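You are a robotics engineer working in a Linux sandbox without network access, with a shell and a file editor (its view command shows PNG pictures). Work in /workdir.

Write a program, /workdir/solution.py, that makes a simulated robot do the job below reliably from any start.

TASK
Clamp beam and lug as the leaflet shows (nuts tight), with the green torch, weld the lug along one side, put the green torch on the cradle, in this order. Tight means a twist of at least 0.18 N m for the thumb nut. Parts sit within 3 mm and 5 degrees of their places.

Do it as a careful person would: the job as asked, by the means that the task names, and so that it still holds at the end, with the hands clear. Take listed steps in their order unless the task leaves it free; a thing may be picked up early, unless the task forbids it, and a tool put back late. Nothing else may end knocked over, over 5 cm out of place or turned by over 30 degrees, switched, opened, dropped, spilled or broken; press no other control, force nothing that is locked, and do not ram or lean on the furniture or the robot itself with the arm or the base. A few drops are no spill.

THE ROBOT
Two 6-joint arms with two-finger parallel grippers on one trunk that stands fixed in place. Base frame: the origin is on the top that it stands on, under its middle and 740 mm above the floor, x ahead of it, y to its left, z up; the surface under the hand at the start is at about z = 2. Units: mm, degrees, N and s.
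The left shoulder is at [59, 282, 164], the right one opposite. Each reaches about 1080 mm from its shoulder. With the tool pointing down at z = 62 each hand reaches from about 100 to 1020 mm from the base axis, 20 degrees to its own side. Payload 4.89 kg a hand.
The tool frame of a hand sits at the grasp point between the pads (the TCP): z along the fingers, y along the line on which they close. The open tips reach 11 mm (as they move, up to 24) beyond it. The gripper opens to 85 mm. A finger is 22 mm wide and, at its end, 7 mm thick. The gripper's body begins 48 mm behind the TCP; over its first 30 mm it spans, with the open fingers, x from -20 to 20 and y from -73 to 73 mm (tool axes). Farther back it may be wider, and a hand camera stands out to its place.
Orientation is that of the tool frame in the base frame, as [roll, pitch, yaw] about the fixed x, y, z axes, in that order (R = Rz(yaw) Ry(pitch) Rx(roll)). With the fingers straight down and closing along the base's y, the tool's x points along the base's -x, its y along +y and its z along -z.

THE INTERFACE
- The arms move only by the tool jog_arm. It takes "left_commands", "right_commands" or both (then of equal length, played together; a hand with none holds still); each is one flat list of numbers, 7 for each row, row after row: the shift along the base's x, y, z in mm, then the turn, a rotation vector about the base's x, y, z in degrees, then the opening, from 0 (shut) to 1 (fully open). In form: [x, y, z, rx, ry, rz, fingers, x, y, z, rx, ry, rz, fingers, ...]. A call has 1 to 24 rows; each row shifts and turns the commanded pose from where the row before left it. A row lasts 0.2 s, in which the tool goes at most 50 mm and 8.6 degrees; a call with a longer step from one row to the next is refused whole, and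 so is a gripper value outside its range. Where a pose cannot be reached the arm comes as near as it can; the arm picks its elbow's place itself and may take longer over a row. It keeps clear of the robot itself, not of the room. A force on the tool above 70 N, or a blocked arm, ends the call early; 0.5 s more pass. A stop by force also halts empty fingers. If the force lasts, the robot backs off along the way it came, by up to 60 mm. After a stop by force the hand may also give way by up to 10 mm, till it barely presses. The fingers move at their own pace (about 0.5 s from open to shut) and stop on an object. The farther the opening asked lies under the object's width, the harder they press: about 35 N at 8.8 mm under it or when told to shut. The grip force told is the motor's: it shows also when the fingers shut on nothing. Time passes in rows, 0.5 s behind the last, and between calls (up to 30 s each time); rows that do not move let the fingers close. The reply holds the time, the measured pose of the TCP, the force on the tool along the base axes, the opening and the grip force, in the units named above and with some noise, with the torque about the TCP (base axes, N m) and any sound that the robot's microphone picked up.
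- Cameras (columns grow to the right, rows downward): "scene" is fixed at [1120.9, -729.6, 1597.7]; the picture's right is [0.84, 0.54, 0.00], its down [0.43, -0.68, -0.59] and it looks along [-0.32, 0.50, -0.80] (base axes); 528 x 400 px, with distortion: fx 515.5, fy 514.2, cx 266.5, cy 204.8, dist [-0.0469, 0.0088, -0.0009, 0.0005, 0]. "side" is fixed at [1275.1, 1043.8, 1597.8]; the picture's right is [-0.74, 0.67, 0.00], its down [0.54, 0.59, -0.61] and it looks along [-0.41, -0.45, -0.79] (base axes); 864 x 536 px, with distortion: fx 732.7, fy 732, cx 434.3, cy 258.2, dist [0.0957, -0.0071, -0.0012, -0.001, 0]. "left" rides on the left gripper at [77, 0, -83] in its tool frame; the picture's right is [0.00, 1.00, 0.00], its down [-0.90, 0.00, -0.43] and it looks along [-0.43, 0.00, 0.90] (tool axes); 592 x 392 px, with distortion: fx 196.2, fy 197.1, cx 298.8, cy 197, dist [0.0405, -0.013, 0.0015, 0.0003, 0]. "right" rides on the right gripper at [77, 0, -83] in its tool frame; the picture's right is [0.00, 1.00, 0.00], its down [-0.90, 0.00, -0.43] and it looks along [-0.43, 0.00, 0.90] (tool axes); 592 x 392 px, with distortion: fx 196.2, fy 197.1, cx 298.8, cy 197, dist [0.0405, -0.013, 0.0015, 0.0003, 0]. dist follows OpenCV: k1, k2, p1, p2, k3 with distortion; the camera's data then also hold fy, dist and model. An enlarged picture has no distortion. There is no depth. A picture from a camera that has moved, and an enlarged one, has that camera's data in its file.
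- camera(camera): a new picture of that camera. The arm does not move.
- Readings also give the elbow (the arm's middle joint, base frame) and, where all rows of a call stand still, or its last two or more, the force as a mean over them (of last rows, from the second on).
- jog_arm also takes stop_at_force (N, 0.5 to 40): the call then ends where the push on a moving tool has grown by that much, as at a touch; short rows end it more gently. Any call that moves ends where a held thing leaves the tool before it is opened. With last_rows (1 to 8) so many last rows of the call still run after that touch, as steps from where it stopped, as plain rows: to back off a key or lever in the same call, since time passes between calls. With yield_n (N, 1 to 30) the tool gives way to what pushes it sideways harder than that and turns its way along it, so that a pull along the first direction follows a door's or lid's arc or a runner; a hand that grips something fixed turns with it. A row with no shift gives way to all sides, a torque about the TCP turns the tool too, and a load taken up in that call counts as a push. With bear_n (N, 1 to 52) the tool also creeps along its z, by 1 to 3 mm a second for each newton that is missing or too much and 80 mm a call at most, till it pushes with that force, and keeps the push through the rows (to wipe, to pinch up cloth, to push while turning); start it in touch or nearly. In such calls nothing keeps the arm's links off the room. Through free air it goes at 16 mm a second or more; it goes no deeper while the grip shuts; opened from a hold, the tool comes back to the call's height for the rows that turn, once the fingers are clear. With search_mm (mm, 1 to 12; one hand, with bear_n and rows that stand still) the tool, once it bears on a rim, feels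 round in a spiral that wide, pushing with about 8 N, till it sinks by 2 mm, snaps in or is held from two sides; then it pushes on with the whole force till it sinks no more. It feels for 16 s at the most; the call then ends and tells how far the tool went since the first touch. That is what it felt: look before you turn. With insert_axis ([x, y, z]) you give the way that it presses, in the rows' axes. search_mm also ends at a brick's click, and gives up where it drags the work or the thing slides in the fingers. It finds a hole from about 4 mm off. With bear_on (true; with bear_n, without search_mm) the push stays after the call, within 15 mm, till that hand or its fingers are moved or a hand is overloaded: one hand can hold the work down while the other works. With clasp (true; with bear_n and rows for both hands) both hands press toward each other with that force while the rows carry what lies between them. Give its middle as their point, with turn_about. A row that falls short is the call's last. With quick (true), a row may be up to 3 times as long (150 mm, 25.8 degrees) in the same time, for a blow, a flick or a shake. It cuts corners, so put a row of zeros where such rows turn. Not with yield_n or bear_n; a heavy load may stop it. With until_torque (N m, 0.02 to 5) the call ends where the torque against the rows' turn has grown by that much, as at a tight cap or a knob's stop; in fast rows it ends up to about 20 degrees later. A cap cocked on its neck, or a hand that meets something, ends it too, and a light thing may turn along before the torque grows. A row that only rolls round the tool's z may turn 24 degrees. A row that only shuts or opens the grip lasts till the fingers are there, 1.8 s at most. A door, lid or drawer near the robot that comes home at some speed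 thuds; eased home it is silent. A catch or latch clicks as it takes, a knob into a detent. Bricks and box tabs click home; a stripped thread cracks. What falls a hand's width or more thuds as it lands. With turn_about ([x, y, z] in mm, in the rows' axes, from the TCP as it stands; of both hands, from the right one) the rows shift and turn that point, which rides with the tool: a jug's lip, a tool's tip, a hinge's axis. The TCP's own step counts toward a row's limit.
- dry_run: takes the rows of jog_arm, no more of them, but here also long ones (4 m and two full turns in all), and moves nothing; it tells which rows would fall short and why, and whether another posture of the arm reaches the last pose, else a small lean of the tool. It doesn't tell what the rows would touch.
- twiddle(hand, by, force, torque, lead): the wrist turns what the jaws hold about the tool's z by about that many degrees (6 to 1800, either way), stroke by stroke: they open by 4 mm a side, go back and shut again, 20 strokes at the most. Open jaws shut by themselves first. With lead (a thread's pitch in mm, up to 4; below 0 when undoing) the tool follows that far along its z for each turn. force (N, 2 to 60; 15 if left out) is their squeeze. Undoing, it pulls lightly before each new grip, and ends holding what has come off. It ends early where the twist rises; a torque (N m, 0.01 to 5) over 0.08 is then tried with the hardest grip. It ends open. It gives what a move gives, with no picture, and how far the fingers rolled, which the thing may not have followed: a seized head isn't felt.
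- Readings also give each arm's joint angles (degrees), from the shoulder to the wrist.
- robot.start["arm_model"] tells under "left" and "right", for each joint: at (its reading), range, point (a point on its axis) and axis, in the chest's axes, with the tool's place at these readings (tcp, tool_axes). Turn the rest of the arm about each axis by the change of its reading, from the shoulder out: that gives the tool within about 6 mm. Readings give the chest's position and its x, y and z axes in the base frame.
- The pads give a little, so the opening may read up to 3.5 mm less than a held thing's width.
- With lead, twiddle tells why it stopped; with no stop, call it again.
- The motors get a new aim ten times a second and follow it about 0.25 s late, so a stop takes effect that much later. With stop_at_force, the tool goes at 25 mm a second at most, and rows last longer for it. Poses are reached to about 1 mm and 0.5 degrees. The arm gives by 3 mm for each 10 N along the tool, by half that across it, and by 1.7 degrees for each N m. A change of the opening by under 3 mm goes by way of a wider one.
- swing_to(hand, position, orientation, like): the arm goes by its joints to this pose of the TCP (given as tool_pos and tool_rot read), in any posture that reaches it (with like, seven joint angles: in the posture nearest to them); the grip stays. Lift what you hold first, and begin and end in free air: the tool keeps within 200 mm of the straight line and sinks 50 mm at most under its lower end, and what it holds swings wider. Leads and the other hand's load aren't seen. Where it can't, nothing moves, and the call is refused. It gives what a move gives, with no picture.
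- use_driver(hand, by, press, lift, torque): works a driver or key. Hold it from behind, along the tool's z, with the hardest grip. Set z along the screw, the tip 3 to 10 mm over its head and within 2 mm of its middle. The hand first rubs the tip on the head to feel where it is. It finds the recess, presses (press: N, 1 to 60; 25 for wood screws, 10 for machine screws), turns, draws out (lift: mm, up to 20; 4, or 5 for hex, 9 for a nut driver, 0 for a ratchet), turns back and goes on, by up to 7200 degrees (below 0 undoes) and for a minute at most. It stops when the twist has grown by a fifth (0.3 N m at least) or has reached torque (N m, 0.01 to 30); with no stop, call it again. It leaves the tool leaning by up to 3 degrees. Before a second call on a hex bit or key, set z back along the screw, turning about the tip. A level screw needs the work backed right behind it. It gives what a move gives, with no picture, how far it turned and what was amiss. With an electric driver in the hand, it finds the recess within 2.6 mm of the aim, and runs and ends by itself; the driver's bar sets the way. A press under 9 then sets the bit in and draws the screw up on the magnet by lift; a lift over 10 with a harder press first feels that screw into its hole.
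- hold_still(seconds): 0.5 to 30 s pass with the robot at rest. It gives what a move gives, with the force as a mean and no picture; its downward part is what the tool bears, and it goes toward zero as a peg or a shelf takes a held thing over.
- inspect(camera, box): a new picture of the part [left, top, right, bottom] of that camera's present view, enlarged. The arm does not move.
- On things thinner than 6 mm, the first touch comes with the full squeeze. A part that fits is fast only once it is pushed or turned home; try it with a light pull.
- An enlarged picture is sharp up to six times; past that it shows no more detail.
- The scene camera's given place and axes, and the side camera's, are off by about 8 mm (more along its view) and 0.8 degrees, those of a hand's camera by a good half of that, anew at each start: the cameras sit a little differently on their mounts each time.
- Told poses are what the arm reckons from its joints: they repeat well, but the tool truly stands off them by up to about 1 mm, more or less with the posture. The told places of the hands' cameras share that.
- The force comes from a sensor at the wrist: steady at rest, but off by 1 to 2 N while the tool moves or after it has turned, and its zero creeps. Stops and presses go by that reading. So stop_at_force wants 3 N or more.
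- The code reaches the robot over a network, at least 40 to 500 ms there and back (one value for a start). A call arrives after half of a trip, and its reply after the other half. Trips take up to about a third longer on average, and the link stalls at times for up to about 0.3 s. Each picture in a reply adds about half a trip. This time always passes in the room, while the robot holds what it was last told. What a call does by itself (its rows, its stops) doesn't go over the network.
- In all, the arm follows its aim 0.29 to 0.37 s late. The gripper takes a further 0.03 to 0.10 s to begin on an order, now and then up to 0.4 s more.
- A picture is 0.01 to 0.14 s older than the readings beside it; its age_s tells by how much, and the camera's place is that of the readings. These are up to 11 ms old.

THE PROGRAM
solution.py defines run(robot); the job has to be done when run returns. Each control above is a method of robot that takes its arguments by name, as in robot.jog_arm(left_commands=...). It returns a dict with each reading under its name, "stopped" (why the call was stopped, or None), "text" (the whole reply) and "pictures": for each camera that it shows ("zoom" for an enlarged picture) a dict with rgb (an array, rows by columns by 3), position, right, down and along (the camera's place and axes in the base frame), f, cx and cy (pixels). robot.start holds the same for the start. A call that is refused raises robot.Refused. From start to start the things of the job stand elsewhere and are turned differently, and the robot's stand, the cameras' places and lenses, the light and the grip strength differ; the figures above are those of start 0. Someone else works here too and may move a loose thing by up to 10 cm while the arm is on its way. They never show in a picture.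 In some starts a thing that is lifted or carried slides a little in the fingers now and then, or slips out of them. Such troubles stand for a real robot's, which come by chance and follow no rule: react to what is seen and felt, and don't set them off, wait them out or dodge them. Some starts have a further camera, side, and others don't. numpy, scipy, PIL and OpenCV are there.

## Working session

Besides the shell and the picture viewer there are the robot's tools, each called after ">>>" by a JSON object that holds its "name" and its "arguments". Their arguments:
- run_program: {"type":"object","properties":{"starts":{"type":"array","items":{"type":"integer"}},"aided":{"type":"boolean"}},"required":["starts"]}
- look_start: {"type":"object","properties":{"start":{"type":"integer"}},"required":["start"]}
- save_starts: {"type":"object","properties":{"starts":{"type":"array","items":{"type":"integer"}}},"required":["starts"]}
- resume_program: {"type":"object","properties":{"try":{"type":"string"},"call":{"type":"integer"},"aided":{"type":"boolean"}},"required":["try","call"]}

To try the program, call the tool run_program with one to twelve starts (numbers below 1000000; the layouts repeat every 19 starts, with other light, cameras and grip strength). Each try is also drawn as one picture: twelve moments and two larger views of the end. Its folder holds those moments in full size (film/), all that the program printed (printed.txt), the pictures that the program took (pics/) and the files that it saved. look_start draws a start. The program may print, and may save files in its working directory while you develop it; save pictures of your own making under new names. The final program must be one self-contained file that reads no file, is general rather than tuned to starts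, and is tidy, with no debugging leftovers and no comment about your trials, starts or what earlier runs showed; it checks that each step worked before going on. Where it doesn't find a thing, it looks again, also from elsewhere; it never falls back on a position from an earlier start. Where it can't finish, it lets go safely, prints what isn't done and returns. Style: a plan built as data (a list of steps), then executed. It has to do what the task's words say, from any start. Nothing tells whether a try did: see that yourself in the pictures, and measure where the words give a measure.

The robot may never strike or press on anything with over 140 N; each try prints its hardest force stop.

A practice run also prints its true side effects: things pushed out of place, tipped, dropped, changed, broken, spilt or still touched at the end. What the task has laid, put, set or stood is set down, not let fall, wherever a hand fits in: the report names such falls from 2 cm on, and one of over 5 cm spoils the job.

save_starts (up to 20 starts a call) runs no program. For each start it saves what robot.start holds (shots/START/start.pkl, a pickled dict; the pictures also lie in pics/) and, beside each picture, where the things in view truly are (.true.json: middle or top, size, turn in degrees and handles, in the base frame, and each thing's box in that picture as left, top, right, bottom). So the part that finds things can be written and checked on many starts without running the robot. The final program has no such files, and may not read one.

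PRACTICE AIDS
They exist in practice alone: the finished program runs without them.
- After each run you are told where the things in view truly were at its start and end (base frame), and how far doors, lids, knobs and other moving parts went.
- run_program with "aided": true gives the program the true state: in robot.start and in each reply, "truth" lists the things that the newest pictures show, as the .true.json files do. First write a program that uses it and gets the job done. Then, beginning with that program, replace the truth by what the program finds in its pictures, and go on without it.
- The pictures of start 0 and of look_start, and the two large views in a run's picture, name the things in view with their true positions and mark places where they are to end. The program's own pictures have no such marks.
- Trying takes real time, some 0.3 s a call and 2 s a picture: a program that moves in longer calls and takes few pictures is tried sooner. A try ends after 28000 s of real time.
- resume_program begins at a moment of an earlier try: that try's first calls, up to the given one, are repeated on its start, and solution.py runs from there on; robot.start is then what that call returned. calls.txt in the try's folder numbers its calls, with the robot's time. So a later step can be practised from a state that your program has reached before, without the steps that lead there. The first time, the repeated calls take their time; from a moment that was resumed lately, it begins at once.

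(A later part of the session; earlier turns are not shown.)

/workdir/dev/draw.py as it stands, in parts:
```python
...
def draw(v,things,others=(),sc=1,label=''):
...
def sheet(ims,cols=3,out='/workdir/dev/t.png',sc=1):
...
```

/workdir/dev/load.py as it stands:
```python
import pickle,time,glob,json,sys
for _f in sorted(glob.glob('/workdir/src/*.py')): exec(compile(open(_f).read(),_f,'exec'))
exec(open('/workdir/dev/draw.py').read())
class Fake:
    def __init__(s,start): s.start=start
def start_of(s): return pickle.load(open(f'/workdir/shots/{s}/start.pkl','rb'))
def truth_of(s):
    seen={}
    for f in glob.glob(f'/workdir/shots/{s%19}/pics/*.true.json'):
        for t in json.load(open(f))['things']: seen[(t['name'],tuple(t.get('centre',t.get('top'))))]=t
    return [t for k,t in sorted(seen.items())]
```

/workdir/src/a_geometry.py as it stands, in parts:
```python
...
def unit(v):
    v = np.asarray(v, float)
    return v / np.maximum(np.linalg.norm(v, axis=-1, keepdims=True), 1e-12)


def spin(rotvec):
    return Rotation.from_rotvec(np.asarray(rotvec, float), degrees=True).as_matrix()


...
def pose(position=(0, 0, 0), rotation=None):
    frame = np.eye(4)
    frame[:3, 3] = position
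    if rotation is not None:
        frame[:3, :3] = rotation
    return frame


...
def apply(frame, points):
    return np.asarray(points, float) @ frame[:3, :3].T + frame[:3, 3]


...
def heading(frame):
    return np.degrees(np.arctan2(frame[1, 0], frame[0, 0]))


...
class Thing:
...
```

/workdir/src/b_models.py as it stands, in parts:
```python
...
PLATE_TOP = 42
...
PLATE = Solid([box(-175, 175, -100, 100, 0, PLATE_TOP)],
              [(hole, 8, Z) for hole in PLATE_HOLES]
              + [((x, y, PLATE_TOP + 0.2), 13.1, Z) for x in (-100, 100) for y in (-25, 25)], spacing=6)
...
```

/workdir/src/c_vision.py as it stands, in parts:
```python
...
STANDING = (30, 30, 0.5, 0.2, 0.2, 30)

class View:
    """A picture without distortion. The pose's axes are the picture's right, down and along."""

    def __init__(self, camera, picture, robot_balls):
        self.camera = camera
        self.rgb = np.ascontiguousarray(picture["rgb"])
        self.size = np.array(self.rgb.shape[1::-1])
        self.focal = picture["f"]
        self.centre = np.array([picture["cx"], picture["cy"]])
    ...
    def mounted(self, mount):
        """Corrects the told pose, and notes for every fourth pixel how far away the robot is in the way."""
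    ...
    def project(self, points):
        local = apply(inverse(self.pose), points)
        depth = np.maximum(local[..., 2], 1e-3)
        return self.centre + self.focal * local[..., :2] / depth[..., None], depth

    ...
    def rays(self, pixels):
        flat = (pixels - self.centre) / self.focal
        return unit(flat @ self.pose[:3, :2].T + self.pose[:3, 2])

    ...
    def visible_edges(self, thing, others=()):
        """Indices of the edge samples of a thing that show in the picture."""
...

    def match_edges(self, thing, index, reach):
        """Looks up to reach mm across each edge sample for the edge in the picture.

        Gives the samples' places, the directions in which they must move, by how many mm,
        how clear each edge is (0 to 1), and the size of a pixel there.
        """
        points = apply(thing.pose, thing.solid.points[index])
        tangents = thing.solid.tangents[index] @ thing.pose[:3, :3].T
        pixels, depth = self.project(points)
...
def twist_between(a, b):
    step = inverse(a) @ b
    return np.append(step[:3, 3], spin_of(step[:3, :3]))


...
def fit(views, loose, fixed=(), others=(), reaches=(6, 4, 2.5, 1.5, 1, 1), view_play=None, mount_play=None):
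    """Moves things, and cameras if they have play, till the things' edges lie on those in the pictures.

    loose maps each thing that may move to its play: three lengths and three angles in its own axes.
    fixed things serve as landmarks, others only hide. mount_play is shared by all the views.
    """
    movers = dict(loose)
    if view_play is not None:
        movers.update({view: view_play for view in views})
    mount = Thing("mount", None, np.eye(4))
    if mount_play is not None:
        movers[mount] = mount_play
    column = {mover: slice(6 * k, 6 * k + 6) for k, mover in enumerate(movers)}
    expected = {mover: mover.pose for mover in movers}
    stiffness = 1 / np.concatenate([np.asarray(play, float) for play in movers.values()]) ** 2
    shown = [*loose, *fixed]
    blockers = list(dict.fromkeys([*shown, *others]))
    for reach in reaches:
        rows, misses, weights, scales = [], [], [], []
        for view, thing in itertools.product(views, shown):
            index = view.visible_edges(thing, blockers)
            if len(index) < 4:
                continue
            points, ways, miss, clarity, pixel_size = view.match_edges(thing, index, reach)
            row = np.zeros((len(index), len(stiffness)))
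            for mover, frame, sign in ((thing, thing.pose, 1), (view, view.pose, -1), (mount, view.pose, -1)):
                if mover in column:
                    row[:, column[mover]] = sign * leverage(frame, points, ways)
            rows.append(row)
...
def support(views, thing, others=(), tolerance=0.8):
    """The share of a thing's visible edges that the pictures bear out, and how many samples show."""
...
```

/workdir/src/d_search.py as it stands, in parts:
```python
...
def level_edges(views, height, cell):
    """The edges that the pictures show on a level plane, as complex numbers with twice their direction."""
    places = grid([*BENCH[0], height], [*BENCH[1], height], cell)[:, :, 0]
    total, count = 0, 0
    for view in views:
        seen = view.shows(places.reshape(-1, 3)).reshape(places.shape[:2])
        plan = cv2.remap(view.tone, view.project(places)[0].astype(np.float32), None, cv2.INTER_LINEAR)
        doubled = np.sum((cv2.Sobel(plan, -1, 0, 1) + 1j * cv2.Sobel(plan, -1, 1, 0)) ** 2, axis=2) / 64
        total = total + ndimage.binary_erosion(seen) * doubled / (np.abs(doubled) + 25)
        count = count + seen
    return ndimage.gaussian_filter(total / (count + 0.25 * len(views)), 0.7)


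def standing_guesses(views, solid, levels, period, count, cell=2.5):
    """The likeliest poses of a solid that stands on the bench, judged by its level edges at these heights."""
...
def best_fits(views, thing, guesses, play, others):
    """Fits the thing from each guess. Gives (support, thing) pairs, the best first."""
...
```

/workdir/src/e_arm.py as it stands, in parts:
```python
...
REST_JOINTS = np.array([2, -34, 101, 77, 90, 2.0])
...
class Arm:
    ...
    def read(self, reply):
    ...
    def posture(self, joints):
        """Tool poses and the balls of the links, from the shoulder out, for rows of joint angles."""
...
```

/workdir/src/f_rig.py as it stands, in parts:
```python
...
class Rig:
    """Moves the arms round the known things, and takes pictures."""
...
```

>>> {"name": "run_program", "arguments": {"starts": [19,20,21,22,23,24,26,27,29,31,32,33]}}

```text
start 19: the program ran to its end; ended at 60 s after 33 calls; force stops 0; side effects: none; picture: runs/007_start19/film.png
truly, at the start (base frame, mm): beam shoe middle [377.0, 31.0, 30.0], turned -69.0 degrees; forked strap middle [589.0, -181.0, 30.0], turned 104.0 degrees; beam shoe middle [649.0, 154.0, 30.0], turned -83.0 degrees; forked strap middle [667.0, -41.0, 30.0], turned 172.0 degrees; narrow beam middle [673.0, 254.0, 40.0], turned 107.0 degrees; lifting lug middle [390.0, 510.0, 49.0], turned 90.0 degrees; thumb nut middle [655.0, 498.0, 9.0], turned -53.0 degrees; thumb nut middle [572.0, 469.0, 9.0], turned 76.0 degrees; green torch middle [553.0, 582.0, 63.0], turned 115.0 degrees; cradle top [553.0, 582.0, 69.0], turned 115.0 degrees; leaflet middle [214.0, -113.0, 133.0], turned 87.0 degrees; green torch trigger middle [551.0, 602.0, 85.0], slid to -0.0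 (shut 0.0, open 5.0); weld card middle [191.0, 330.0, 84.0], turned 90.0 degrees
truly, at the end (base frame, mm): beam shoe middle [377.0, 31.0, 30.0], turned -69.0 degrees; forked strap middle [589.0, -181.0, 30.0], turned 104.0 degrees; beam shoe middle [649.0, 154.0, 30.0], turned -83.0 degrees; forked strap middle [667.0, -41.0, 30.0], turned 172.0 degrees; narrow beam middle [673.0, 254.0, 40.0], turned 107.0 degrees; lifting lug middle [390.0, 510.0, 49.0], turned 90.0 degrees; thumb nut middle [655.0, 498.0, 9.0], turned -53.0 degrees; thumb nut middle [572.0, 469.0, 9.0], turned 76.0 degrees; green torch middle [553.0, 582.0, 63.0], turned 115.0 degrees; cradle top [553.0, 582.0, 69.0], turned 115.0 degrees; leaflet middle [214.0, -113.0, 133.0], turned 87.0 degrees; weld card middle [191.0, 330.0, 84.0], turned 90.0 degrees
truly, parts that move: green torch trigger slides from 0 (shut) to 5 (open) mm: -0 at the start, -0 to -0 on the way, -0 at the end
left [0.55 0.32] [0.22 0.12] [0.1 0.3 0.7]
left [0.88 0.43] [0.1 0.1] [-0.7  0.2  0.3]
left [0.51 0.42] [0.17 0.  ] [ 0.3  0.2 -0.2]
right [0.24 0.33] [0.1 0.1] [-0.2  0.1  0.2]
right [0.62 0.1 ] [0.24 0.1 ] [0.3 0.  0.5]
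right [0.41 0.36] [0.24 0.1 ] [-0.1  0.1 -0.1]
right [0.67 0.51] [0.14 0.  ] [ 0.3  0.2 -0.6]

start 20: the program ran to its end; ended at 61 s after 33 calls; force stops 0; side effects: none; picture: runs/007_start20/film.png
truly, at the start (base frame, mm): beam shoe middle [596.0, -191.0, 59.0], turned 103.0 degrees; forked strap middle [474.0, -102.0, 47.0], turned -83.0 degrees; beam shoe middle [675.0, -179.0, 54.0], turned -176.0 degrees; forked strap middle [376.0, 45.0, 24.0], turned -29.0 degrees; narrow beam middle [644.0, 142.0, 40.0], turned 108.0 degrees; lifting lug middle [390.0, 510.0, 49.0], turned 90.0 degrees; thumb nut middle [683.0, 303.0, 9.0], turned -129.0 degrees; thumb nut middle [707.0, 404.0, 9.0], turned 6.0 degrees; green torch middle [553.0, 582.0, 63.0], turned 115.0 degrees; cradle top [553.0, 582.0, 69.0], turned 115.0 degrees; leaflet middle [173.0, -66.0, 133.0], turned 85.0 degrees; green torch trigger middle [551.0, 602.0, 85.0], slid to -0.0 (shut 0.0, open 5.0)
truly, at the end (base frame, mm): beam shoe middle [596.0, -191.0, 59.0], turned 103.0 degrees; forked strap middle [474.0, -102.0, 47.0], turned -83.0 degrees; beam shoe middle [675.0, -179.0, 54.0], turned -176.0 degrees; forked strap middle [376.0, 45.0, 24.0], turned -29.0 degrees; narrow beam middle [644.0, 142.0, 40.0], turned 108.0 degrees; lifting lug middle [390.0, 510.0, 49.0], turned 90.0 degrees; thumb nut middle [683.0, 303.0, 9.0], turned -129.0 degrees; thumb nut middle [707.0, 404.0, 9.0], turned 6.0 degrees; green torch middle [553.0, 582.0, 63.0], turned 115.0 degrees; cradle top [553.0, 582.0, 69.0], turned 115.0 degrees; weld card middle [191.0, 330.0, 84.0], turned 90.0 degrees; leaflet middle [173.0, -66.0, 133.0], turned 85.0 degrees
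truly, parts that move: green torch trigger slides from 0 (shut) to 5 (open) mm: -0 at the start, -0 to -0 on the way, -0 at the end
left [0.81 0.22] [0.24 0.12] [ 0.4  0.1 -0.4]
left [0.85 0.23] [0.1  0.12] [-0.1  0.6 -0.6]
left [0.84 0.2 ] [0.1 0.1] [ 0.5 -0.3  0.5]
right [0.54 0.41] [0.24 0.17] [-0.6 -0.1  0. ]
right [0.44 0.29] [0.  0.1] [0.3 0.3 0.1]
right [0.79 0.14] [0.41 0.11] [-0.1  0.5  0.5]
right [0.99 0.32] [0.33 0.16] [ 0.2 -0.2 -0.7]

start 21: the program ran to its end; ended at 56 s after 33 calls; force stops 0; side effects: none; picture: runs/007_start21/film.png
truly, at the start (base frame, mm): beam shoe middle [619.0, -331.0, 30.0], turned -148.0 degrees; forked strap middle [365.0, 12.0, 24.0], turned -88.0 degrees; beam shoe middle [410.0, -149.0, 59.0], turned 39.0 degrees; forked strap middle [652.0, -63.0, 24.0], turned -11.0 degrees; narrow beam middle [632.0, 192.0, 40.0], turned 90.0 degrees; lifting lug middle [390.0, 410.0, 49.0], turned 90.0 degrees; thumb nut middle [710.0, 336.0, 9.0], turned 136.0 degrees; thumb nut middle [650.0, 352.0, 9.0], turned -50.0 degrees; green torch middle [553.0, 483.0, 63.0], turned 115.0 degrees; cradle top [553.0, 483.0, 69.0], turned 115.0 degrees; weld card middle [191.0, 230.0, 84.0], turned 90.0 degrees; leaflet middle [187.0, -142.0, 133.0], turned 90.0 degrees; green torch trigger middle [551.0, 502.0, 85.0], slid to -0.0 (shut 0.0, open 5.0)
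truly, at the end (base frame, mm): beam shoe middle [619.0, -331.0, 30.0], turned -148.0 degrees; forked strap middle [365.0, 12.0, 24.0], turned -88.0 degrees; beam shoe middle [410.0, -149.0, 59.0], turned 39.0 degrees; forked strap middle [652.0, -63.0, 24.0], turned -11.0 degrees; narrow beam middle [632.0, 192.0, 40.0], turned 90.0 degrees; lifting lug middle [390.0, 410.0, 49.0], turned 90.0 degrees; thumb nut middle [710.0, 336.0, 9.0], turned 136.0 degrees; thumb nut middle [650.0, 352.0, 9.0], turned -50.0 degrees; green torch middle [553.0, 483.0, 63.0], turned 115.0 degrees; cradle top [553.0, 483.0, 69.0], turned 115.0 degrees; leaflet middle [187.0, -142.0, 133.0], turned 90.0 degrees; weld card middle [191.0, 230.0, 84.0], turned 90.0 degrees
truly, parts that move: green torch trigger slides from 0 (shut) to 5 (open) mm: -0 at the start, -0 to -0 on the way, -0 at the end; bench welder switch turns from 0 (shut) to 90 (open) degrees: 90 at the start, 90 to 90 on the way, 90 at the end
left [0.81 0.32] [0.24 0.  ] [-0.1  0.3 -0.5]
left [0.71 0.11] [0.17 0.14] [-0.2  0.5 -0.6]
left [0.62 0.21] [0.14 0.14] [ 0.2 -0.2  0.6]
right [0.62 0.2 ] [0.3 0. ] [-0.1 -0.3  0.7]
right [0.41 0.  ] [0.1 0.1] [0.4 0.  0. ]
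right [0.69 0.22] [0.47 0.1 ] [-0.1  0.1  0.6]
right [0.37 0.19] [0.46 0.  ] [-0.3  0.1 -0.3]

start 22: the program ran to its end; ended at 57 s after 33 calls; force stops 0; side effects: none; picture: runs/007_start22/film.png
truly, at the start (base frame, mm): beam shoe middle [610.0, -119.0, 61.0], turned 90.0 degrees; forked strap middle [395.0, -105.0, 24.0], turned -113.0 degrees; beam shoe middle [614.0, 105.0, 33.0], turned -160.0 degrees; forked strap middle [539.0, -123.0, 47.0], turned -92.0 degrees; narrow beam middle [669.0, 273.0, 40.0], turned -107.0 degrees; lifting lug middle [390.0, 510.0, 49.0], turned 90.0 degrees; thumb nut middle [695.0, 109.0, 9.0], turned 125.0 degrees; thumb nut middle [554.0, 479.0, 9.0], turned 109.0 degrees; green torch middle [553.0, 582.0, 63.0], turned 115.0 degrees; cradle top [553.0, 582.0, 69.0], turned 115.0 degrees; weld card middle [191.0, 330.0, 84.0], turned 90.0 degrees; leaflet middle [197.0, -92.0, 133.0], turned 101.0 degrees
truly, at the end (base frame, mm): beam shoe middle [610.0, -119.0, 61.0], turned 90.0 degrees; forked strap middle [395.0, -105.0, 24.0], turned -113.0 degrees; beam shoe middle [614.0, 105.0, 33.0], turned -160.0 degrees; forked strap middle [539.0, -123.0, 47.0], turned -92.0 degrees; narrow beam middle [669.0, 273.0, 40.0], turned -107.0 degrees; lifting lug middle [390.0, 510.0, 49.0], turned 90.0 degrees; thumb nut middle [695.0, 109.0, 9.0], turned 125.0 degrees; thumb nut middle [554.0, 479.0, 9.0], turned 109.0 degrees; green torch middle [553.0, 582.0, 63.0], turned 115.0 degrees; cradle top [553.0, 582.0, 69.0], turned 115.0 degrees; weld card middle [191.0, 330.0, 84.0], turned 90.0 degrees; leaflet middle [197.0, -92.0, 133.0], turned 101.0 degrees
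truly, parts that move: green torch trigger slides from 0 (shut) to 5 (open) mm: -0 at the start, -0 to -0 on the way, -0 at the end
left [0.22 0.22] [0.22 0.12] [ 0.  -0.3  0.3]
left [0.37 0.33] [0.  0.1] [ 0.2  0.1 -0.3]
left [1.06 0.4 ] [0.14 0.1 ] [-0.5  0.5  0.9]
right [0.37 0.22] [0.24 0.17] [-0.1  0.1  0.4]
right [0.95 0.22] [0.  0.1] [-0.8  0.5  0.1]
right [0.81 0.22] [0.5  0.14] [ 0.3 -0.4  0.4]
right [0.42 0.3 ] [0.47 0.1 ] [ 0.   0.  -0.2]

start 23: the program ran to its end; ended at 55 s after 33 calls; force stops 0; side effects: none; picture: runs/007_start23/film.png
truly, at the start (base frame, mm): beam shoe middle [659.0, -260.0, 61.0], turned 174.0 degrees; forked strap middle [374.0, -47.0, 24.0], turned -72.0 degrees; beam shoe middle [671.0, -69.0, 60.0], turned -74.0 degrees; forked strap middle [396.0, -198.0, 24.0], turned -148.0 degrees; narrow beam middle [686.0, 89.0, 40.0], turned 97.0 degrees; lifting lug middle [390.0, 410.0, 49.0], turned 90.0 degrees; thumb nut middle [692.0, 440.0, 9.0], turned 23.0 degrees; thumb nut middle [648.0, 283.0, 9.0], turned -74.0 degrees; green torch middle [553.0, 483.0, 63.0], turned 115.0 degrees; cradle top [553.0, 483.0, 69.0], turned 115.0 degrees; weld card middle [191.0, 230.0, 84.0], turned 90.0 degrees; leaflet middle [184.0, -143.0, 133.0], turned 92.0 degrees; green torch trigger middle [551.0, 502.0, 85.0], slid to -0.0 (shut 0.0, open 5.0); bench welder switch middle [295.0, 682.0, 188.0], turned to 90.0 degrees (shut 0.0, open 90.0)
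truly, at the end (base frame, mm): beam shoe middle [659.0, -260.0, 61.0], turned 174.0 degrees; forked strap middle [374.0, -47.0, 24.0], turned -72.0 degrees; beam shoe middle [671.0, -69.0, 60.0], turned -74.0 degrees; forked strap middle [396.0, -198.0, 24.0], turned -148.0 degrees; narrow beam middle [686.0, 89.0, 40.0], turned 97.0 degrees; lifting lug middle [390.0, 410.0, 49.0], turned 90.0 degrees; thumb nut middle [692.0, 440.0, 9.0], turned 23.0 degrees; thumb nut middle [648.0, 283.0, 9.0], turned -74.0 degrees; green torch middle [553.0, 483.0, 63.0], turned 115.0 degrees; cradle top [553.0, 483.0, 69.0], turned 115.0 degrees; leaflet middle [184.0, -143.0, 133.0], turned 92.0 degrees; weld card middle [191.0, 230.0, 84.0], turned 90.0 degrees
truly, parts that move: green torch trigger slides from 0 (shut) to 5 (open) mm: -0 at the start, -0 to -0 on the way, -0 at the end; bench welder switch turns from 0 (shut) to 90 (open) degrees: 90 at the start, 90 to 90 on the way, 90 at the end
left [0.3  0.54] [0.14 0.12] [-0.3  0.1 -0.1]
left [0.3  0.32] [0.14 0.1 ] [0.  0.1 0.2]
left [0.22 0.29] [0.14 0.14] [-0.3  0.1  0.1]
right [0.44 0.36] [0.14 0.1 ] [-0.2  0.  -0.3]
right [0.79 0.52] [0.22 0.14] [ 0.6  0.  -0.3]
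right [0.37 0.36] [0.14 0.  ] [-0.3 -0.1  0.4]
right [0.51 0.22] [0.  0.1] [ 0.3 -0.4 -0.1]

start 24: the program ran to its end; ended at 66 s after 33 calls; force stops 0; side effects: none; picture: runs/007_start24/film.png
truly, at the start (base frame, mm): beam shoe middle [681.0, -14.0, 59.0], turned -151.0 degrees; forked strap middle [635.0, -152.0, 33.0], turned -32.0 degrees; beam shoe middle [421.0, 27.0, 30.0], turned -152.0 degrees; forked strap middle [552.0, -32.0, 47.0], turned -23.0 degrees; narrow beam middle [697.0, 254.0, 40.0], turned -96.0 degrees; lifting lug middle [390.0, 510.0, 49.0], turned 90.0 degrees; thumb nut middle [637.0, 446.0, 9.0], turned -50.0 degrees; thumb nut middle [713.0, 578.0, 9.0], turned -36.0 degrees; green torch middle [553.0, 582.0, 63.0], turned 115.0 degrees; cradle top [553.0, 582.0, 69.0], turned 115.0 degrees; green torch trigger middle [551.0, 602.0, 85.0], slid to -0.0 (shut 0.0, open 5.0); leaflet middle [205.0, -67.0, 133.0], turned 88.0 degrees
truly, at the end (base frame, mm): beam shoe middle [681.0, -14.0, 59.0], turned -151.0 degrees; forked strap middle [635.0, -152.0, 33.0], turned -32.0 degrees; beam shoe middle [421.0, 27.0, 30.0], turned -152.0 degrees; forked strap middle [552.0, -32.0, 47.0], turned -23.0 degrees; narrow beam middle [697.0, 254.0, 40.0], turned -96.0 degrees; lifting lug middle [390.0, 510.0, 49.0], turned 90.0 degrees; thumb nut middle [637.0, 446.0, 9.0], turned -50.0 degrees; thumb nut middle [713.0, 578.0, 9.0], turned -36.0 degrees; green torch middle [553.0, 582.0, 63.0], turned 115.0 degrees; cradle top [553.0, 582.0, 69.0], turned 115.0 degrees; weld card middle [191.0, 330.0, 84.0], turned 90.0 degrees; leaflet middle [205.0, -67.0, 133.0], turned 88.0 degrees
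truly, parts that move: green torch trigger slides from 0 (shut) to 5 (open) mm: -0 at the start, -0 to -0 on the way, -0 at the end
left [0.75 0.24] [0.5  0.12] [-0.1 -0.2 -0.2]
left [0.54 0.55] [0. 0.] [-0.3 -0.2 -0.4]
left [0.3  0.46] [0.22 0.14] [0.2 0.  0.4]
right [0.22 0.51] [0.14 0.14] [-0.1  0.   0. ]
right [0.95 0.46] [0.  0.1] [-0.9  0.3  0. ]
right [0.17 0.4 ] [0.54 0.1 ] [ 0.2 -0.3  0.1]
right [0.51 0.21] [0.33 0.2 ] [ 0.   0.1 -0.4]

start 26: the program ran to its end; ended at 57 s after 33 calls; force stops 0; side effects: none; picture: runs/007_start26/film.png
truly, at the start (base frame, mm): beam shoe middle [397.0, -168.0, 30.0], turned -76.0 degrees; forked strap middle [356.0, 257.0, 24.0], turned -88.0 degrees; beam shoe middle [610.0, -84.0, 61.0], turned 90.0 degrees; forked strap middle [470.0, -94.0, 47.0], turned 90.0 degrees; narrow beam middle [663.0, 68.0, 40.0], turned 86.0 degrees; lifting lug middle [390.0, 460.0, 49.0], turned 90.0 degrees; thumb nut middle [460.0, 479.0, 9.0], turned 17.0 degrees; thumb nut middle [642.0, 347.0, 9.0], turned 116.0 degrees; green torch middle [553.0, 532.0, 63.0], turned 115.0 degrees; cradle top [553.0, 532.0, 69.0], turned 115.0 degrees; weld card middle [191.0, 280.0, 84.0], turned 90.0 degrees; leaflet middle [180.0, -118.0, 133.0], turned 92.0 degrees; green torch trigger middle [551.0, 552.0, 85.0], slid to -0.0 (shut 0.0, open 5.0)
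truly, at the end (base frame, mm): beam shoe middle [397.0, -168.0, 30.0], turned -76.0 degrees; forked strap middle [356.0, 257.0, 24.0], turned -88.0 degrees; beam shoe middle [610.0, -84.0, 61.0], turned 90.0 degrees; forked strap middle [470.0, -94.0, 47.0], turned 90.0 degrees; narrow beam middle [663.0, 68.0, 40.0], turned 86.0 degrees; lifting lug middle [390.0, 460.0, 49.0], turned 90.0 degrees; thumb nut middle [460.0, 479.0, 9.0], turned 17.0 degrees; thumb nut middle [642.0, 347.0, 9.0], turned 116.0 degrees; green torch middle [553.0, 532.0, 63.0], turned 115.0 degrees; cradle top [553.0, 532.0, 69.0], turned 115.0 degrees; leaflet middle [180.0, -118.0, 133.0], turned 92.0 degrees; weld card middle [191.0, 280.0, 84.0], turned 90.0 degrees
truly, parts that move: green torch trigger slides from 0 (shut) to 5 (open) mm: -0 at the start, -0 to -0 on the way, -0 at the end; bench welder switch turns from 0 (shut) to 90 (open) degrees: 90 at the start, 90 to 90 on the way, 90 at the end
left [0.66 0.14] [0.42 0.1 ] [-0.3 -0.1 -0.2]
left [0.32 0.22] [0.17 0.1 ] [-0.2  0.1 -0.2]
left [0.65 0.35] [0.14 0.1 ] [0.4 0.1 0.5]
right [0.14 0.25] [0.24 0.1 ] [ 0.2 -0.3 -0.1]
right [0.93 0.  ] [0.1  0.14] [ 0.8 -0.1  0.2]
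right [1.14 0.36] [0.54 0.14] [-0.7  0.1  0.4]
right [0.62 0.39] [0.1  0.14] [ 0.6  0.2 -0.1]

start 27: the program ran to its end; ended at 57 s after 33 calls; force stops 0; side effects: none; picture: runs/007_start27/film.png
truly, at the start (base frame, mm): beam shoe middle [683.0, -189.0, 30.0], turned 75.0 degrees; forked strap middle [564.0, -200.0, 23.0], turned -126.0 degrees; beam shoe middle [628.0, 98.0, 30.0], turned -83.0 degrees; forked strap middle [302.0, 342.0, 24.0], turned -23.0 degrees; narrow beam middle [660.0, 259.0, 40.0], turned 103.0 degrees; lifting lug middle [390.0, 510.0, 49.0], turned 90.0 degrees; thumb nut middle [677.0, 416.0, 9.0], turned 48.0 degrees; thumb nut middle [701.0, 526.0, 9.0], turned -162.0 degrees; green torch middle [553.0, 582.0, 63.0], turned 115.0 degrees; cradle top [553.0, 582.0, 69.0], turned 115.0 degrees; leaflet middle [215.0, -102.0, 133.0], turned 91.0 degrees; green torch trigger middle [551.0, 602.0, 85.0], slid to -0.0 (shut 0.0, open 5.0)
truly, at the end (base frame, mm): beam shoe middle [683.0, -189.0, 30.0], turned 75.0 degrees; forked strap middle [564.0, -200.0, 23.0], turned -126.0 degrees; beam shoe middle [628.0, 98.0, 30.0], turned -83.0 degrees; forked strap middle [302.0, 342.0, 24.0], turned -23.0 degrees; narrow beam middle [660.0, 259.0, 40.0], turned 103.0 degrees; lifting lug middle [390.0, 510.0, 49.0], turned 90.0 degrees; thumb nut middle [677.0, 416.0, 9.0], turned 48.0 degrees; thumb nut middle [701.0, 526.0, 9.0], turned -162.0 degrees; green torch middle [553.0, 582.0, 63.0], turned 115.0 degrees; cradle top [553.0, 582.0, 69.0], turned 115.0 degrees; leaflet middle [215.0, -102.0, 133.0], turned 91.0 degrees; weld card middle [191.0, 330.0, 84.0], turned 90.0 degrees
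truly, parts that move: green torch trigger slides from 0 (shut) to 5 (open) mm: -0 at the start, -0 to -0 on the way, -0 at the end
left [0.65 0.12] [0.24 0.1 ] [-0.2  0.3 -0.3]
left [0.86 0.31] [0. 0.] [ 0.7  0.4 -0.3]
left [0.45 0.29] [0.1 0.1] [-0.3  0.   0.4]
right [0.58 0.37] [0.3  0.14] [-0.5 -0.2 -0.4]
right [0.51 0.24] [0.14 0.15] [-0.4  0.  -0.4]
right [0.83 0.36] [0.52 0.15] [0.4 0.5 0.5]
right [0.58 0.52] [0.1  0.14] [ 0.  -0.4 -0.3]

start 29: the program ran to its end; ended at 70 s after 33 calls; force stops 0; side effects: none; picture: runs/007_start29/film.png
truly, at the start (base frame, mm): beam shoe middle [693.0, -154.0, 30.0], turned -91.0 degrees; forked strap middle [351.0, 118.0, 24.0], turned -101.0 degrees; beam shoe middle [610.0, -34.0, 61.0], turned 90.0 degrees; forked strap middle [380.0, -101.0, 24.0], turned -114.0 degrees; narrow beam middle [673.0, 171.0, 40.0], turned 125.0 degrees; lifting lug middle [390.0, 510.0, 49.0], turned 90.0 degrees; thumb nut middle [474.0, 474.0, 9.0], turned 139.0 degrees; thumb nut middle [443.0, 624.0, 9.0], turned -73.0 degrees; green torch middle [553.0, 582.0, 63.0], turned 115.0 degrees; cradle top [553.0, 582.0, 69.0], turned 115.0 degrees; leaflet middle [184.0, -66.0, 133.0], turned 90.0 degrees; green torch trigger middle [551.0, 602.0, 85.0], slid to -0.0 (shut 0.0, open 5.0)
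truly, at the end (base frame, mm): beam shoe middle [693.0, -154.0, 30.0], turned -91.0 degrees; forked strap middle [351.0, 118.0, 24.0], turned -101.0 degrees; beam shoe middle [610.0, -34.0, 61.0], turned 90.0 degrees; forked strap middle [380.0, -101.0, 24.0], turned -114.0 degrees; narrow beam middle [673.0, 171.0, 40.0], turned 125.0 degrees; lifting lug middle [390.0, 510.0, 49.0], turned 90.0 degrees; thumb nut middle [474.0, 474.0, 9.0], turned 139.0 degrees; thumb nut middle [443.0, 624.0, 9.0], turned -73.0 degrees; green torch middle [553.0, 582.0, 63.0], turned 115.0 degrees; cradle top [553.0, 582.0, 69.0], turned 115.0 degrees; weld card middle [191.0, 330.0, 84.0], turned 90.0 degrees; leaflet middle [184.0, -66.0, 133.0], turned 90.0 degrees
truly, parts that move: green torch trigger slides from 0 (shut) to 5 (open) mm: -0 at the start, -0 to -0 on the way, -0 at the end
left [1.12 0.27] [0.33 0.12] [-0.2  0.1 -0.8]
left [0.37 0.39] [0.1 0.1] [ 0.3 -0.1 -0.1]
left [0.51 0.42] [0.28 0.  ] [-0.3  0.1  0.2]
right [0.81 0.2 ] [0.24 0.14] [ 0.4 -0.6 -0.4]
right [0.52 0.24] [0.  0.1] [ 0.5  0.1 -0.1]
right [0.98 0.41] [0.41 0.1 ] [ 0.2  0.6 -0.2]
right [0.62 0.26] [0.24 0.  ] [-0.7 -0.2  0.3]

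start 31: the program ran to its end; ended at 61 s after 33 calls; force stops 0; side effects: none; picture: runs/007_start31/film.png
truly, at the start (base frame, mm): beam shoe middle [600.0, -355.0, 30.0], turned 83.0 degrees; forked strap middle [377.0, -90.0, 24.0], turned -134.0 degrees; beam shoe middle [636.0, -48.0, 30.0], turned 44.0 degrees; forked strap middle [383.0, -202.0, 24.0], turned -76.0 degrees; narrow beam middle [647.0, 173.0, 40.0], turned -80.0 degrees; lifting lug middle [390.0, 410.0, 49.0], turned 90.0 degrees; thumb nut middle [702.0, 350.0, 9.0], turned 10.0 degrees; thumb nut middle [642.0, 352.0, 9.0], turned -123.0 degrees; green torch middle [553.0, 482.0, 63.0], turned 115.0 degrees; cradle top [553.0, 482.0, 69.0], turned 115.0 degrees; weld card middle [191.0, 230.0, 84.0], turned 90.0 degrees; bench welder switch middle [296.0, 682.0, 188.0], turned to 90.0 degrees (shut 0.0, open 90.0)
truly, at the end (base frame, mm): beam shoe middle [600.0, -355.0, 30.0], turned 83.0 degrees; forked strap middle [377.0, -90.0, 24.0], turned -134.0 degrees; beam shoe middle [636.0, -48.0, 30.0], turned 44.0 degrees; forked strap middle [383.0, -202.0, 24.0], turned -76.0 degrees; narrow beam middle [647.0, 173.0, 40.0], turned -80.0 degrees; lifting lug middle [390.0, 410.0, 49.0], turned 90.0 degrees; thumb nut middle [702.0, 350.0, 9.0], turned 10.0 degrees; thumb nut middle [642.0, 352.0, 9.0], turned -123.0 degrees; green torch middle [553.0, 482.0, 63.0], turned 115.0 degrees; cradle top [553.0, 482.0, 69.0], turned 115.0 degrees; leaflet middle [217.0, -201.0, 133.0], turned 90.0 degrees; weld card middle [191.0, 230.0, 84.0], turned 90.0 degrees
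truly, parts that move: bench welder switch turns from 0 (shut) to 90 (open) degrees: 90 at the start, 90 to 90 on the way, 90 at the end; green torch trigger slides from 0 (shut) to 5 (open) mm: -0 at the start, -0 to -0 on the way, -0 at the end
left [0.32 0.36] [0.14 0.12] [ 0.2 -0.4  0. ]
left [0.47 0.31] [0.22 0.12] [-0.3  0.4  0. ]
left [0.64 0.34] [0.22 0.1 ] [ 0.3  0.3 -0.2]
right [0.45 0.32] [0.17 0.  ] [ 0.1 -0.1  0.3]
right [0.28 0.1 ] [0.  0.1] [ 0.2 -0.2  0. ]
right [0.45 0.22] [0.44 0.1 ] [-0.1 -0.3  0.3]
right [0.62 0.26] [0.2  0.14] [ 0.3  0.2 -0.3]

start 32: the program ran to its end; ended at 56 s after 33 calls; force stops 0; side effects: none; picture: runs/007_start32/film.png
truly, at the start (base frame, mm): beam shoe middle [731.0, -278.0, 30.0], turned 146.0 degrees; forked strap middle [686.0, -132.0, 24.0], turned -88.0 degrees; beam shoe middle [703.0, 12.0, 30.0], turned 118.0 degrees; forked strap middle [404.0, -115.0, 24.0], turned 122.0 degrees; narrow beam middle [679.0, 244.0, 40.0], turned -77.0 degrees; lifting lug middle [390.0, 460.0, 49.0], turned 90.0 degrees; thumb nut middle [627.0, 399.0, 9.0], turned -77.0 degrees; thumb nut middle [381.0, 581.0, 9.0], turned -38.0 degrees; green torch middle [553.0, 532.0, 63.0], turned 115.0 degrees; cradle top [553.0, 532.0, 69.0], turned 115.0 degrees; weld card middle [191.0, 280.0, 84.0], turned 90.0 degrees; leaflet middle [210.0, -99.0, 133.0], turned 82.0 degrees; green torch trigger middle [551.0, 552.0, 85.0], slid to -0.0 (shut 0.0, open 5.0)
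truly, at the end (base frame, mm): beam shoe middle [731.0, -278.0, 30.0], turned 146.0 degrees; forked strap middle [686.0, -132.0, 24.0], turned -88.0 degrees; beam shoe middle [703.0, 12.0, 30.0], turned 118.0 degrees; forked strap middle [404.0, -115.0, 24.0], turned 122.0 degrees; narrow beam middle [679.0, 244.0, 40.0], turned -77.0 degrees; lifting lug middle [390.0, 460.0, 49.0], turned 90.0 degrees; thumb nut middle [627.0, 399.0, 9.0], turned -77.0 degrees; thumb nut middle [381.0, 581.0, 9.0], turned -38.0 degrees; green torch middle [553.0, 532.0, 63.0], turned 115.0 degrees; cradle top [553.0, 532.0, 69.0], turned 115.0 degrees; leaflet middle [210.0, -99.0, 133.0], turned 82.0 degrees; weld card middle [191.0, 280.0, 84.0], turned 90.0 degrees
truly, parts that move: green torch trigger slides from 0 (shut) to 5 (open) mm: -0 at the start, -0 to -0 on the way, -0 at the end; bench welder switch turns from 0 (shut) to 90 (open) degrees: 90 at the start, 90 to 90 on the way, 90 at the end
left [0.83 0.2 ] [0.22 0.  ] [-0.7  0.2 -0.3]
left [0.5  0.36] [0.22 0.12] [ 0.2  0.  -0.2]
left [0.79 0.4 ] [0.42 0.1 ] [-0.6  0.4 -0.6]
right [1.1  0.28] [0.55 0.1 ] [-0.4  0.2  0.4]
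right [0.73 0.24] [0.14 0.15] [-0.7 -0.1  0.1]
right [0.42 0.23] [0.41 0.22] [-0.2 -0.2  0.1]
right [0.67 0.26] [0.14 0.1 ] [0.5 0.3 0.3]

start 33: the program ran to its end; ended at 58 s after 33 calls; force stops 0; side effects: none; picture: runs/007_start33/film.png
truly, at the start (base frame, mm): beam shoe middle [692.0, -17.0, 59.0], turned 107.0 degrees; forked strap middle [388.0, -17.0, 24.0], turned 113.0 degrees; beam shoe middle [673.0, -78.0, 41.0], turned 153.0 degrees; forked strap middle [528.0, -27.0, 47.0], turned -9.0 degrees; narrow beam middle [657.0, 252.0, 40.0], turned 98.0 degrees; lifting lug middle [390.0, 510.0, 49.0], turned 90.0 degrees; thumb nut middle [657.0, 105.0, 9.0], turned 157.0 degrees; thumb nut middle [617.0, 464.0, 9.0], turned -177.0 degrees; green torch middle [553.0, 582.0, 63.0], turned 115.0 degrees; cradle top [553.0, 582.0, 69.0], turned 115.0 degrees; weld card middle [191.0, 330.0, 84.0], turned 90.0 degrees; leaflet middle [208.0, -101.0, 133.0], turned 88.0 degrees
truly, at the end (base frame, mm): beam shoe middle [692.0, -17.0, 59.0], turned 107.0 degrees; forked strap middle [388.0, -17.0, 24.0], turned 113.0 degrees; beam shoe middle [673.0, -78.0, 41.0], turned 153.0 degrees; forked strap middle [528.0, -27.0, 47.0], turned -9.0 degrees; narrow beam middle [657.0, 252.0, 40.0], turned 98.0 degrees; lifting lug middle [390.0, 510.0, 49.0], turned 90.0 degrees; thumb nut middle [657.0, 105.0, 9.0], turned 157.0 degrees; thumb nut middle [617.0, 464.0, 9.0], turned -177.0 degrees; green torch middle [553.0, 582.0, 63.0], turned 115.0 degrees; cradle top [553.0, 582.0, 69.0], turned 115.0 degrees; leaflet middle [208.0, -101.0, 133.0], turned 88.0 degrees; weld card middle [191.0, 330.0, 84.0], turned 90.0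 degrees
truly, parts that move: green torch trigger slides from 0 (shut) to 5 (open) mm: -0 at the start, -0 to -0 on the way, -0 at the end
left [0.97 0.12] [0.3  0.12] [ 0.6  0.3 -0.4]
left [0.81 0.31] [0.  0.1] [-0.5 -0.2 -0.6]
left [0.83 0.15] [0.24 0.1 ] [0.6 0.3 0.2]
right [0.46 0.55] [0.28 0.14] [-0.4 -0.1 -0.4]
right [0.84 0.29] [0.1 0.1] [-0.5 -0.7 -0.3]
right [0.81 0.39] [0. 0.] [ 0.6 -0.5 -0.2]
right [1.59 0.25] [0.1 0. ] [-1.2  0.9  0.3]
```

```bash
cd /workdir && python - <<'E'
s=open('src/c_vision.py').read()
s=s.replace('''    def match_edges(self, thing, index, reach):''','''    def line_up(self, thing, reach):
        """Turns the view till a thing's edges lie best on those in the picture, up to reach mm away."""
        index = self.visible_edges(thing)
        points = apply(thing.pose, thing.solid.points[index])
        pixels = self.project(points)[0]
        tangents = unit(self.project(points + thing.solid.tangents[index] @ thing.pose[:3, :3].T)[0] - pixels)
        middle, depth = self.project(thing.middle)
        span = int(min(reach * self.focal / depth, 150))
        edges = np.pad(ndimage.gaussian_filter(edge_field(self.tone), 1.5), span)
        score = np.zeros((2 * span + 1, 2 * span + 1))
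        for (column, row), tangent in zip(pixels.round().astype(int), tangents @ [1j, 1]):
            score -= (edges[row:row + 2 * span + 1, column:column + 2 * span + 1] / tangent ** 2).real
        if len(index) > 100:
            shift = np.array(np.unravel_index(score.argmax(), score.shape))[::-1] - span
            turn = spin(np.degrees(np.cross(self.rays(middle + shift), self.rays(middle))))
            self.pose = pose(self.pose[:3, 3], turn @ self.pose[:3, :3])

    def match_edges(self, thing, index, reach):''')
s=s.replace('''class View:''','''def edge_field(tone):
    """A picture's edges as complex numbers with twice the direction across them, rows being the real axis."""
    doubled = np.sum((cv2.Sobel(tone, -1, 0, 1) + 1j * cv2.Sobel(tone, -1, 1, 0)) ** 2, axis=2) / 64
    return doubled / (np.abs(doubled) + 25)


class View:''')
s=s.replace('''    blockers = list(dict.fromkeys([*shown, *others]))
''','''    blockers = list(dict.fromkeys([*shown, *others]))
    if mount_play is not None:
        for view in views:
            view.line_up(shown[0], 5 * mount_play[2])
''')
s=s.replace("fixed things serve as landmarks, others only hide. mount_play is shared by all the views.","fixed things serve as landmarks, others only hide. mount_play is shared by all the views, which are\n    first lined up on the first thing; the correction that it took up is given back.")
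open('src/c_vision.py','w').write(s)
s=open('src/d_search.py').read()
s=s.replace('''        doubled = np.sum((cv2.Sobel(plan, -1, 0, 1) + 1j * cv2.Sobel(plan, -1, 1, 0)) ** 2, axis=2) / 64
        total = total + ndimage.binary_erosion(seen) * doubled / (np.abs(doubled) + 25)
''','''        total = total + ndimage.binary_erosion(seen) * edge_field(plan)
''')
open('src/d_search.py','w').write(s)
E
cat >> dev/load.py <<'E'
def survey_of(run):
    d=pickle.load(open(f'{run}/survey.pkl','rb'))
    rig=Rig(Fake(d['start']))
    for a in rig.arms.values(): a.joints=REST_JOINTS.copy(); a.pose=a.posture(REST_JOINTS)[0][0]
    return rig,[View(e['camera'],e['picture'],e['balls']).mounted(np.eye(4)) for e in d['log']]
E
cat > /tmp/a.py <<'E'
exec(open('/workdir/dev/load.py').read())
def calibrate(rig, views):
    own = [v for v in views if v.camera == "left"]
    plate = Thing("plate", PLATE, None)
    score, plate = best_fits(own[:1], plate, standing_guesses(own[:1], PLATE, [PLATE_TOP], 180, 4), STANDING, [])[0]
    for camera in sorted(rig.mounts):
        own = [v for v in views if v.camera == camera]
        play = (5, 5, 6, 0.6, 0.6, 0.6) if camera in rig.arms else (8, 8, 18, 0.9, 0.9, 0.9)
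        loose, fixed = ({plate: STANDING}, []) if camera == "left" else ({}, [plate])
        rig.mounts[camera] = fit(own, loose, fixed, reaches=(6, 5, 4, 3, 2, 1.5, 1, 1), view_play=(0.3, 0.3, 0.3, 0.04, 0.04, 0.04), mount_play=play)
        for v in own: v.mounted(rig.mounts[camera])
    return score,plate
for run in sorted(glob.glob('runs/007*')):
    rig,views=survey_of(run); t=time.time()
    sc,plate=calibrate(rig,views)
    print(run,round(time.time()-t,1),round(sc,2),plate.pose[:3,3],round(heading(plate.pose),2),np.array([support([v],plate)[0] for v in views]))
    print('    ',*[twist_between(np.eye(4),rig.mounts[c]) for c in ('left','right')])
    pickle.dump((rig.mounts,plate.pose),open(run+'/cal.pkl','wb'))
sheet([draw(v,[plate]) for v in views[:12]],4,sc=0.85)
E
python /tmp/a.py
```

```text
runs/007_start19 2.3 0.35 [489.96 250.08  -0.76] 90.05 [0.93 0.94 0.69 0.63 0.95 0.94 0.76 0.85 0.73 0.   0.81 0.96 0.67]
     [  0.42   6.33 -11.01   0.32  -0.35  -0.2 ] [-4.11 -0.16 -2.31  0.01 -0.12  0.1 ]
runs/007_start20 2.2 0.91 [489.76 250.1   -0.56] 90.07 [0.9  0.91 0.97 0.82 0.92 0.92 0.96 0.97 0.95 0.   0.79 0.96 0.93]
     [ 0.88  0.62  0.86  0.06 -0.05 -0.25] [ 1.1  -1.29 -2.69 -0.1   0.55 -0.34]
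runs/007_start21 2.3 0.96 [488.34 150.25  -1.16] 90.08 [0.92 0.9  0.96 0.96 0.94 0.93 0.89 0.92 0.98 0.86 0.95 0.79 0.92]
     [-4.44 -1.68  0.57 -0.24 -0.21 -0.48] [ 0.22  4.79 -9.02 -0.01 -0.2   0.51]
runs/007_start22 2.3 0.97 [489.67 249.93  -0.36] 90.03 [0.95 0.95 0.92 0.97 0.9  0.9  0.96 0.97 0.96 0.   0.74 0.97 0.95]
     [ 5.37 -4.21 -1.75 -0.1   0.15 -0.24] [ 1.03  1.28 -6.55 -0.28  0.12  0.15]
runs/007_start23 2.4 0.77 [490.14 148.97  -0.4 ] 90.24 [0.98 0.98 0.83 0.8  0.97 0.97 0.71 0.94 0.97 0.17 0.56 0.92 0.88]
     [-0.1  -1.12 -1.46 -0.06 -0.28  0.17] [ 2.06  1.83  3.71  0.38 -0.   -0.43]
runs/007_start24 2.1 0.94 [490.36 248.67   1.58] 90.01 [0.91 0.93 0.89 0.98 0.97 0.94 0.96 0.96 0.98 0.   0.7  0.97 0.96]
     [ 2.39 -1.04  2.29  0.3   0.49 -0.07] [-0.25 -0.94  0.45  0.21 -0.26  0.14]
runs/007_start26 1.6 0.75 [489.58 199.18   0.2 ] 90.02 [0.97 0.98 0.95 0.69 0.98 0.98 0.77 0.93 0.9  0.63 0.67 0.96 0.96]
     [-1.49 -0.93  1.32  0.16  0.11 -0.08] [-1.57 -0.39  4.   -0.21  0.69  0.27]
runs/007_start27 1.6 0.98 [490.79 248.92  -1.47] 90.14 [0.92 0.92 0.84 0.97 0.91 0.92 0.96 0.97 0.98 0.   0.78 0.95 0.92]
     [-2.57 -3.62 -3.58 -0.3   0.15 -0.16] [ 0.32  1.15  3.15  0.35 -0.01  0.02]
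runs/007_start29 1.9 0.49 [488.78 250.38  -0.74] 89.92 [0.96 0.97 0.93 0.66 0.94 0.94 0.82 0.95 0.84 0.   0.75 0.97 0.93]
     [ 3.38  7.18 -6.65  0.44  0.29 -0.09] [ 0.66 -0.18 -1.7   0.2   0.09  0.72]
runs/007_start31 2.0 0.97 [489.9  149.77  -1.03] 90.14 [0.92 0.93 0.91 0.98 0.9  0.91 0.87 0.94 0.98 0.81 0.9  0.98 0.95]
     [-3.14  2.51 -0.45  0.13  0.01  0.08] [-5.02  0.9   1.57  0.39 -0.23  0.14]
runs/007_start32 1.8 0.84 [489.68 199.11  -1.43] 90.11 [0.94 0.94 0.8  0.98 0.96 0.96 0.95 0.96 0.98 0.52 0.56 0.86 0.76]
     [ 3.66  1.43 -2.97 -0.39  0.01 -0.  ] [-2.04 -4.43  0.13  0.36 -0.14  0.18]
runs/007_start33 1.8 0.62 [490.37 249.79   0.81] 90.0 [0.92 0.93 0.79 0.97 0.94 0.94 0.96 0.96 0.98 0.   0.64 0.91 0.84]
     [-2.05 -0.29  4.8   0.57  0.27  0.06] [-1.19 -3.02 -8.32  0.34 -0.29 -0.14]
```

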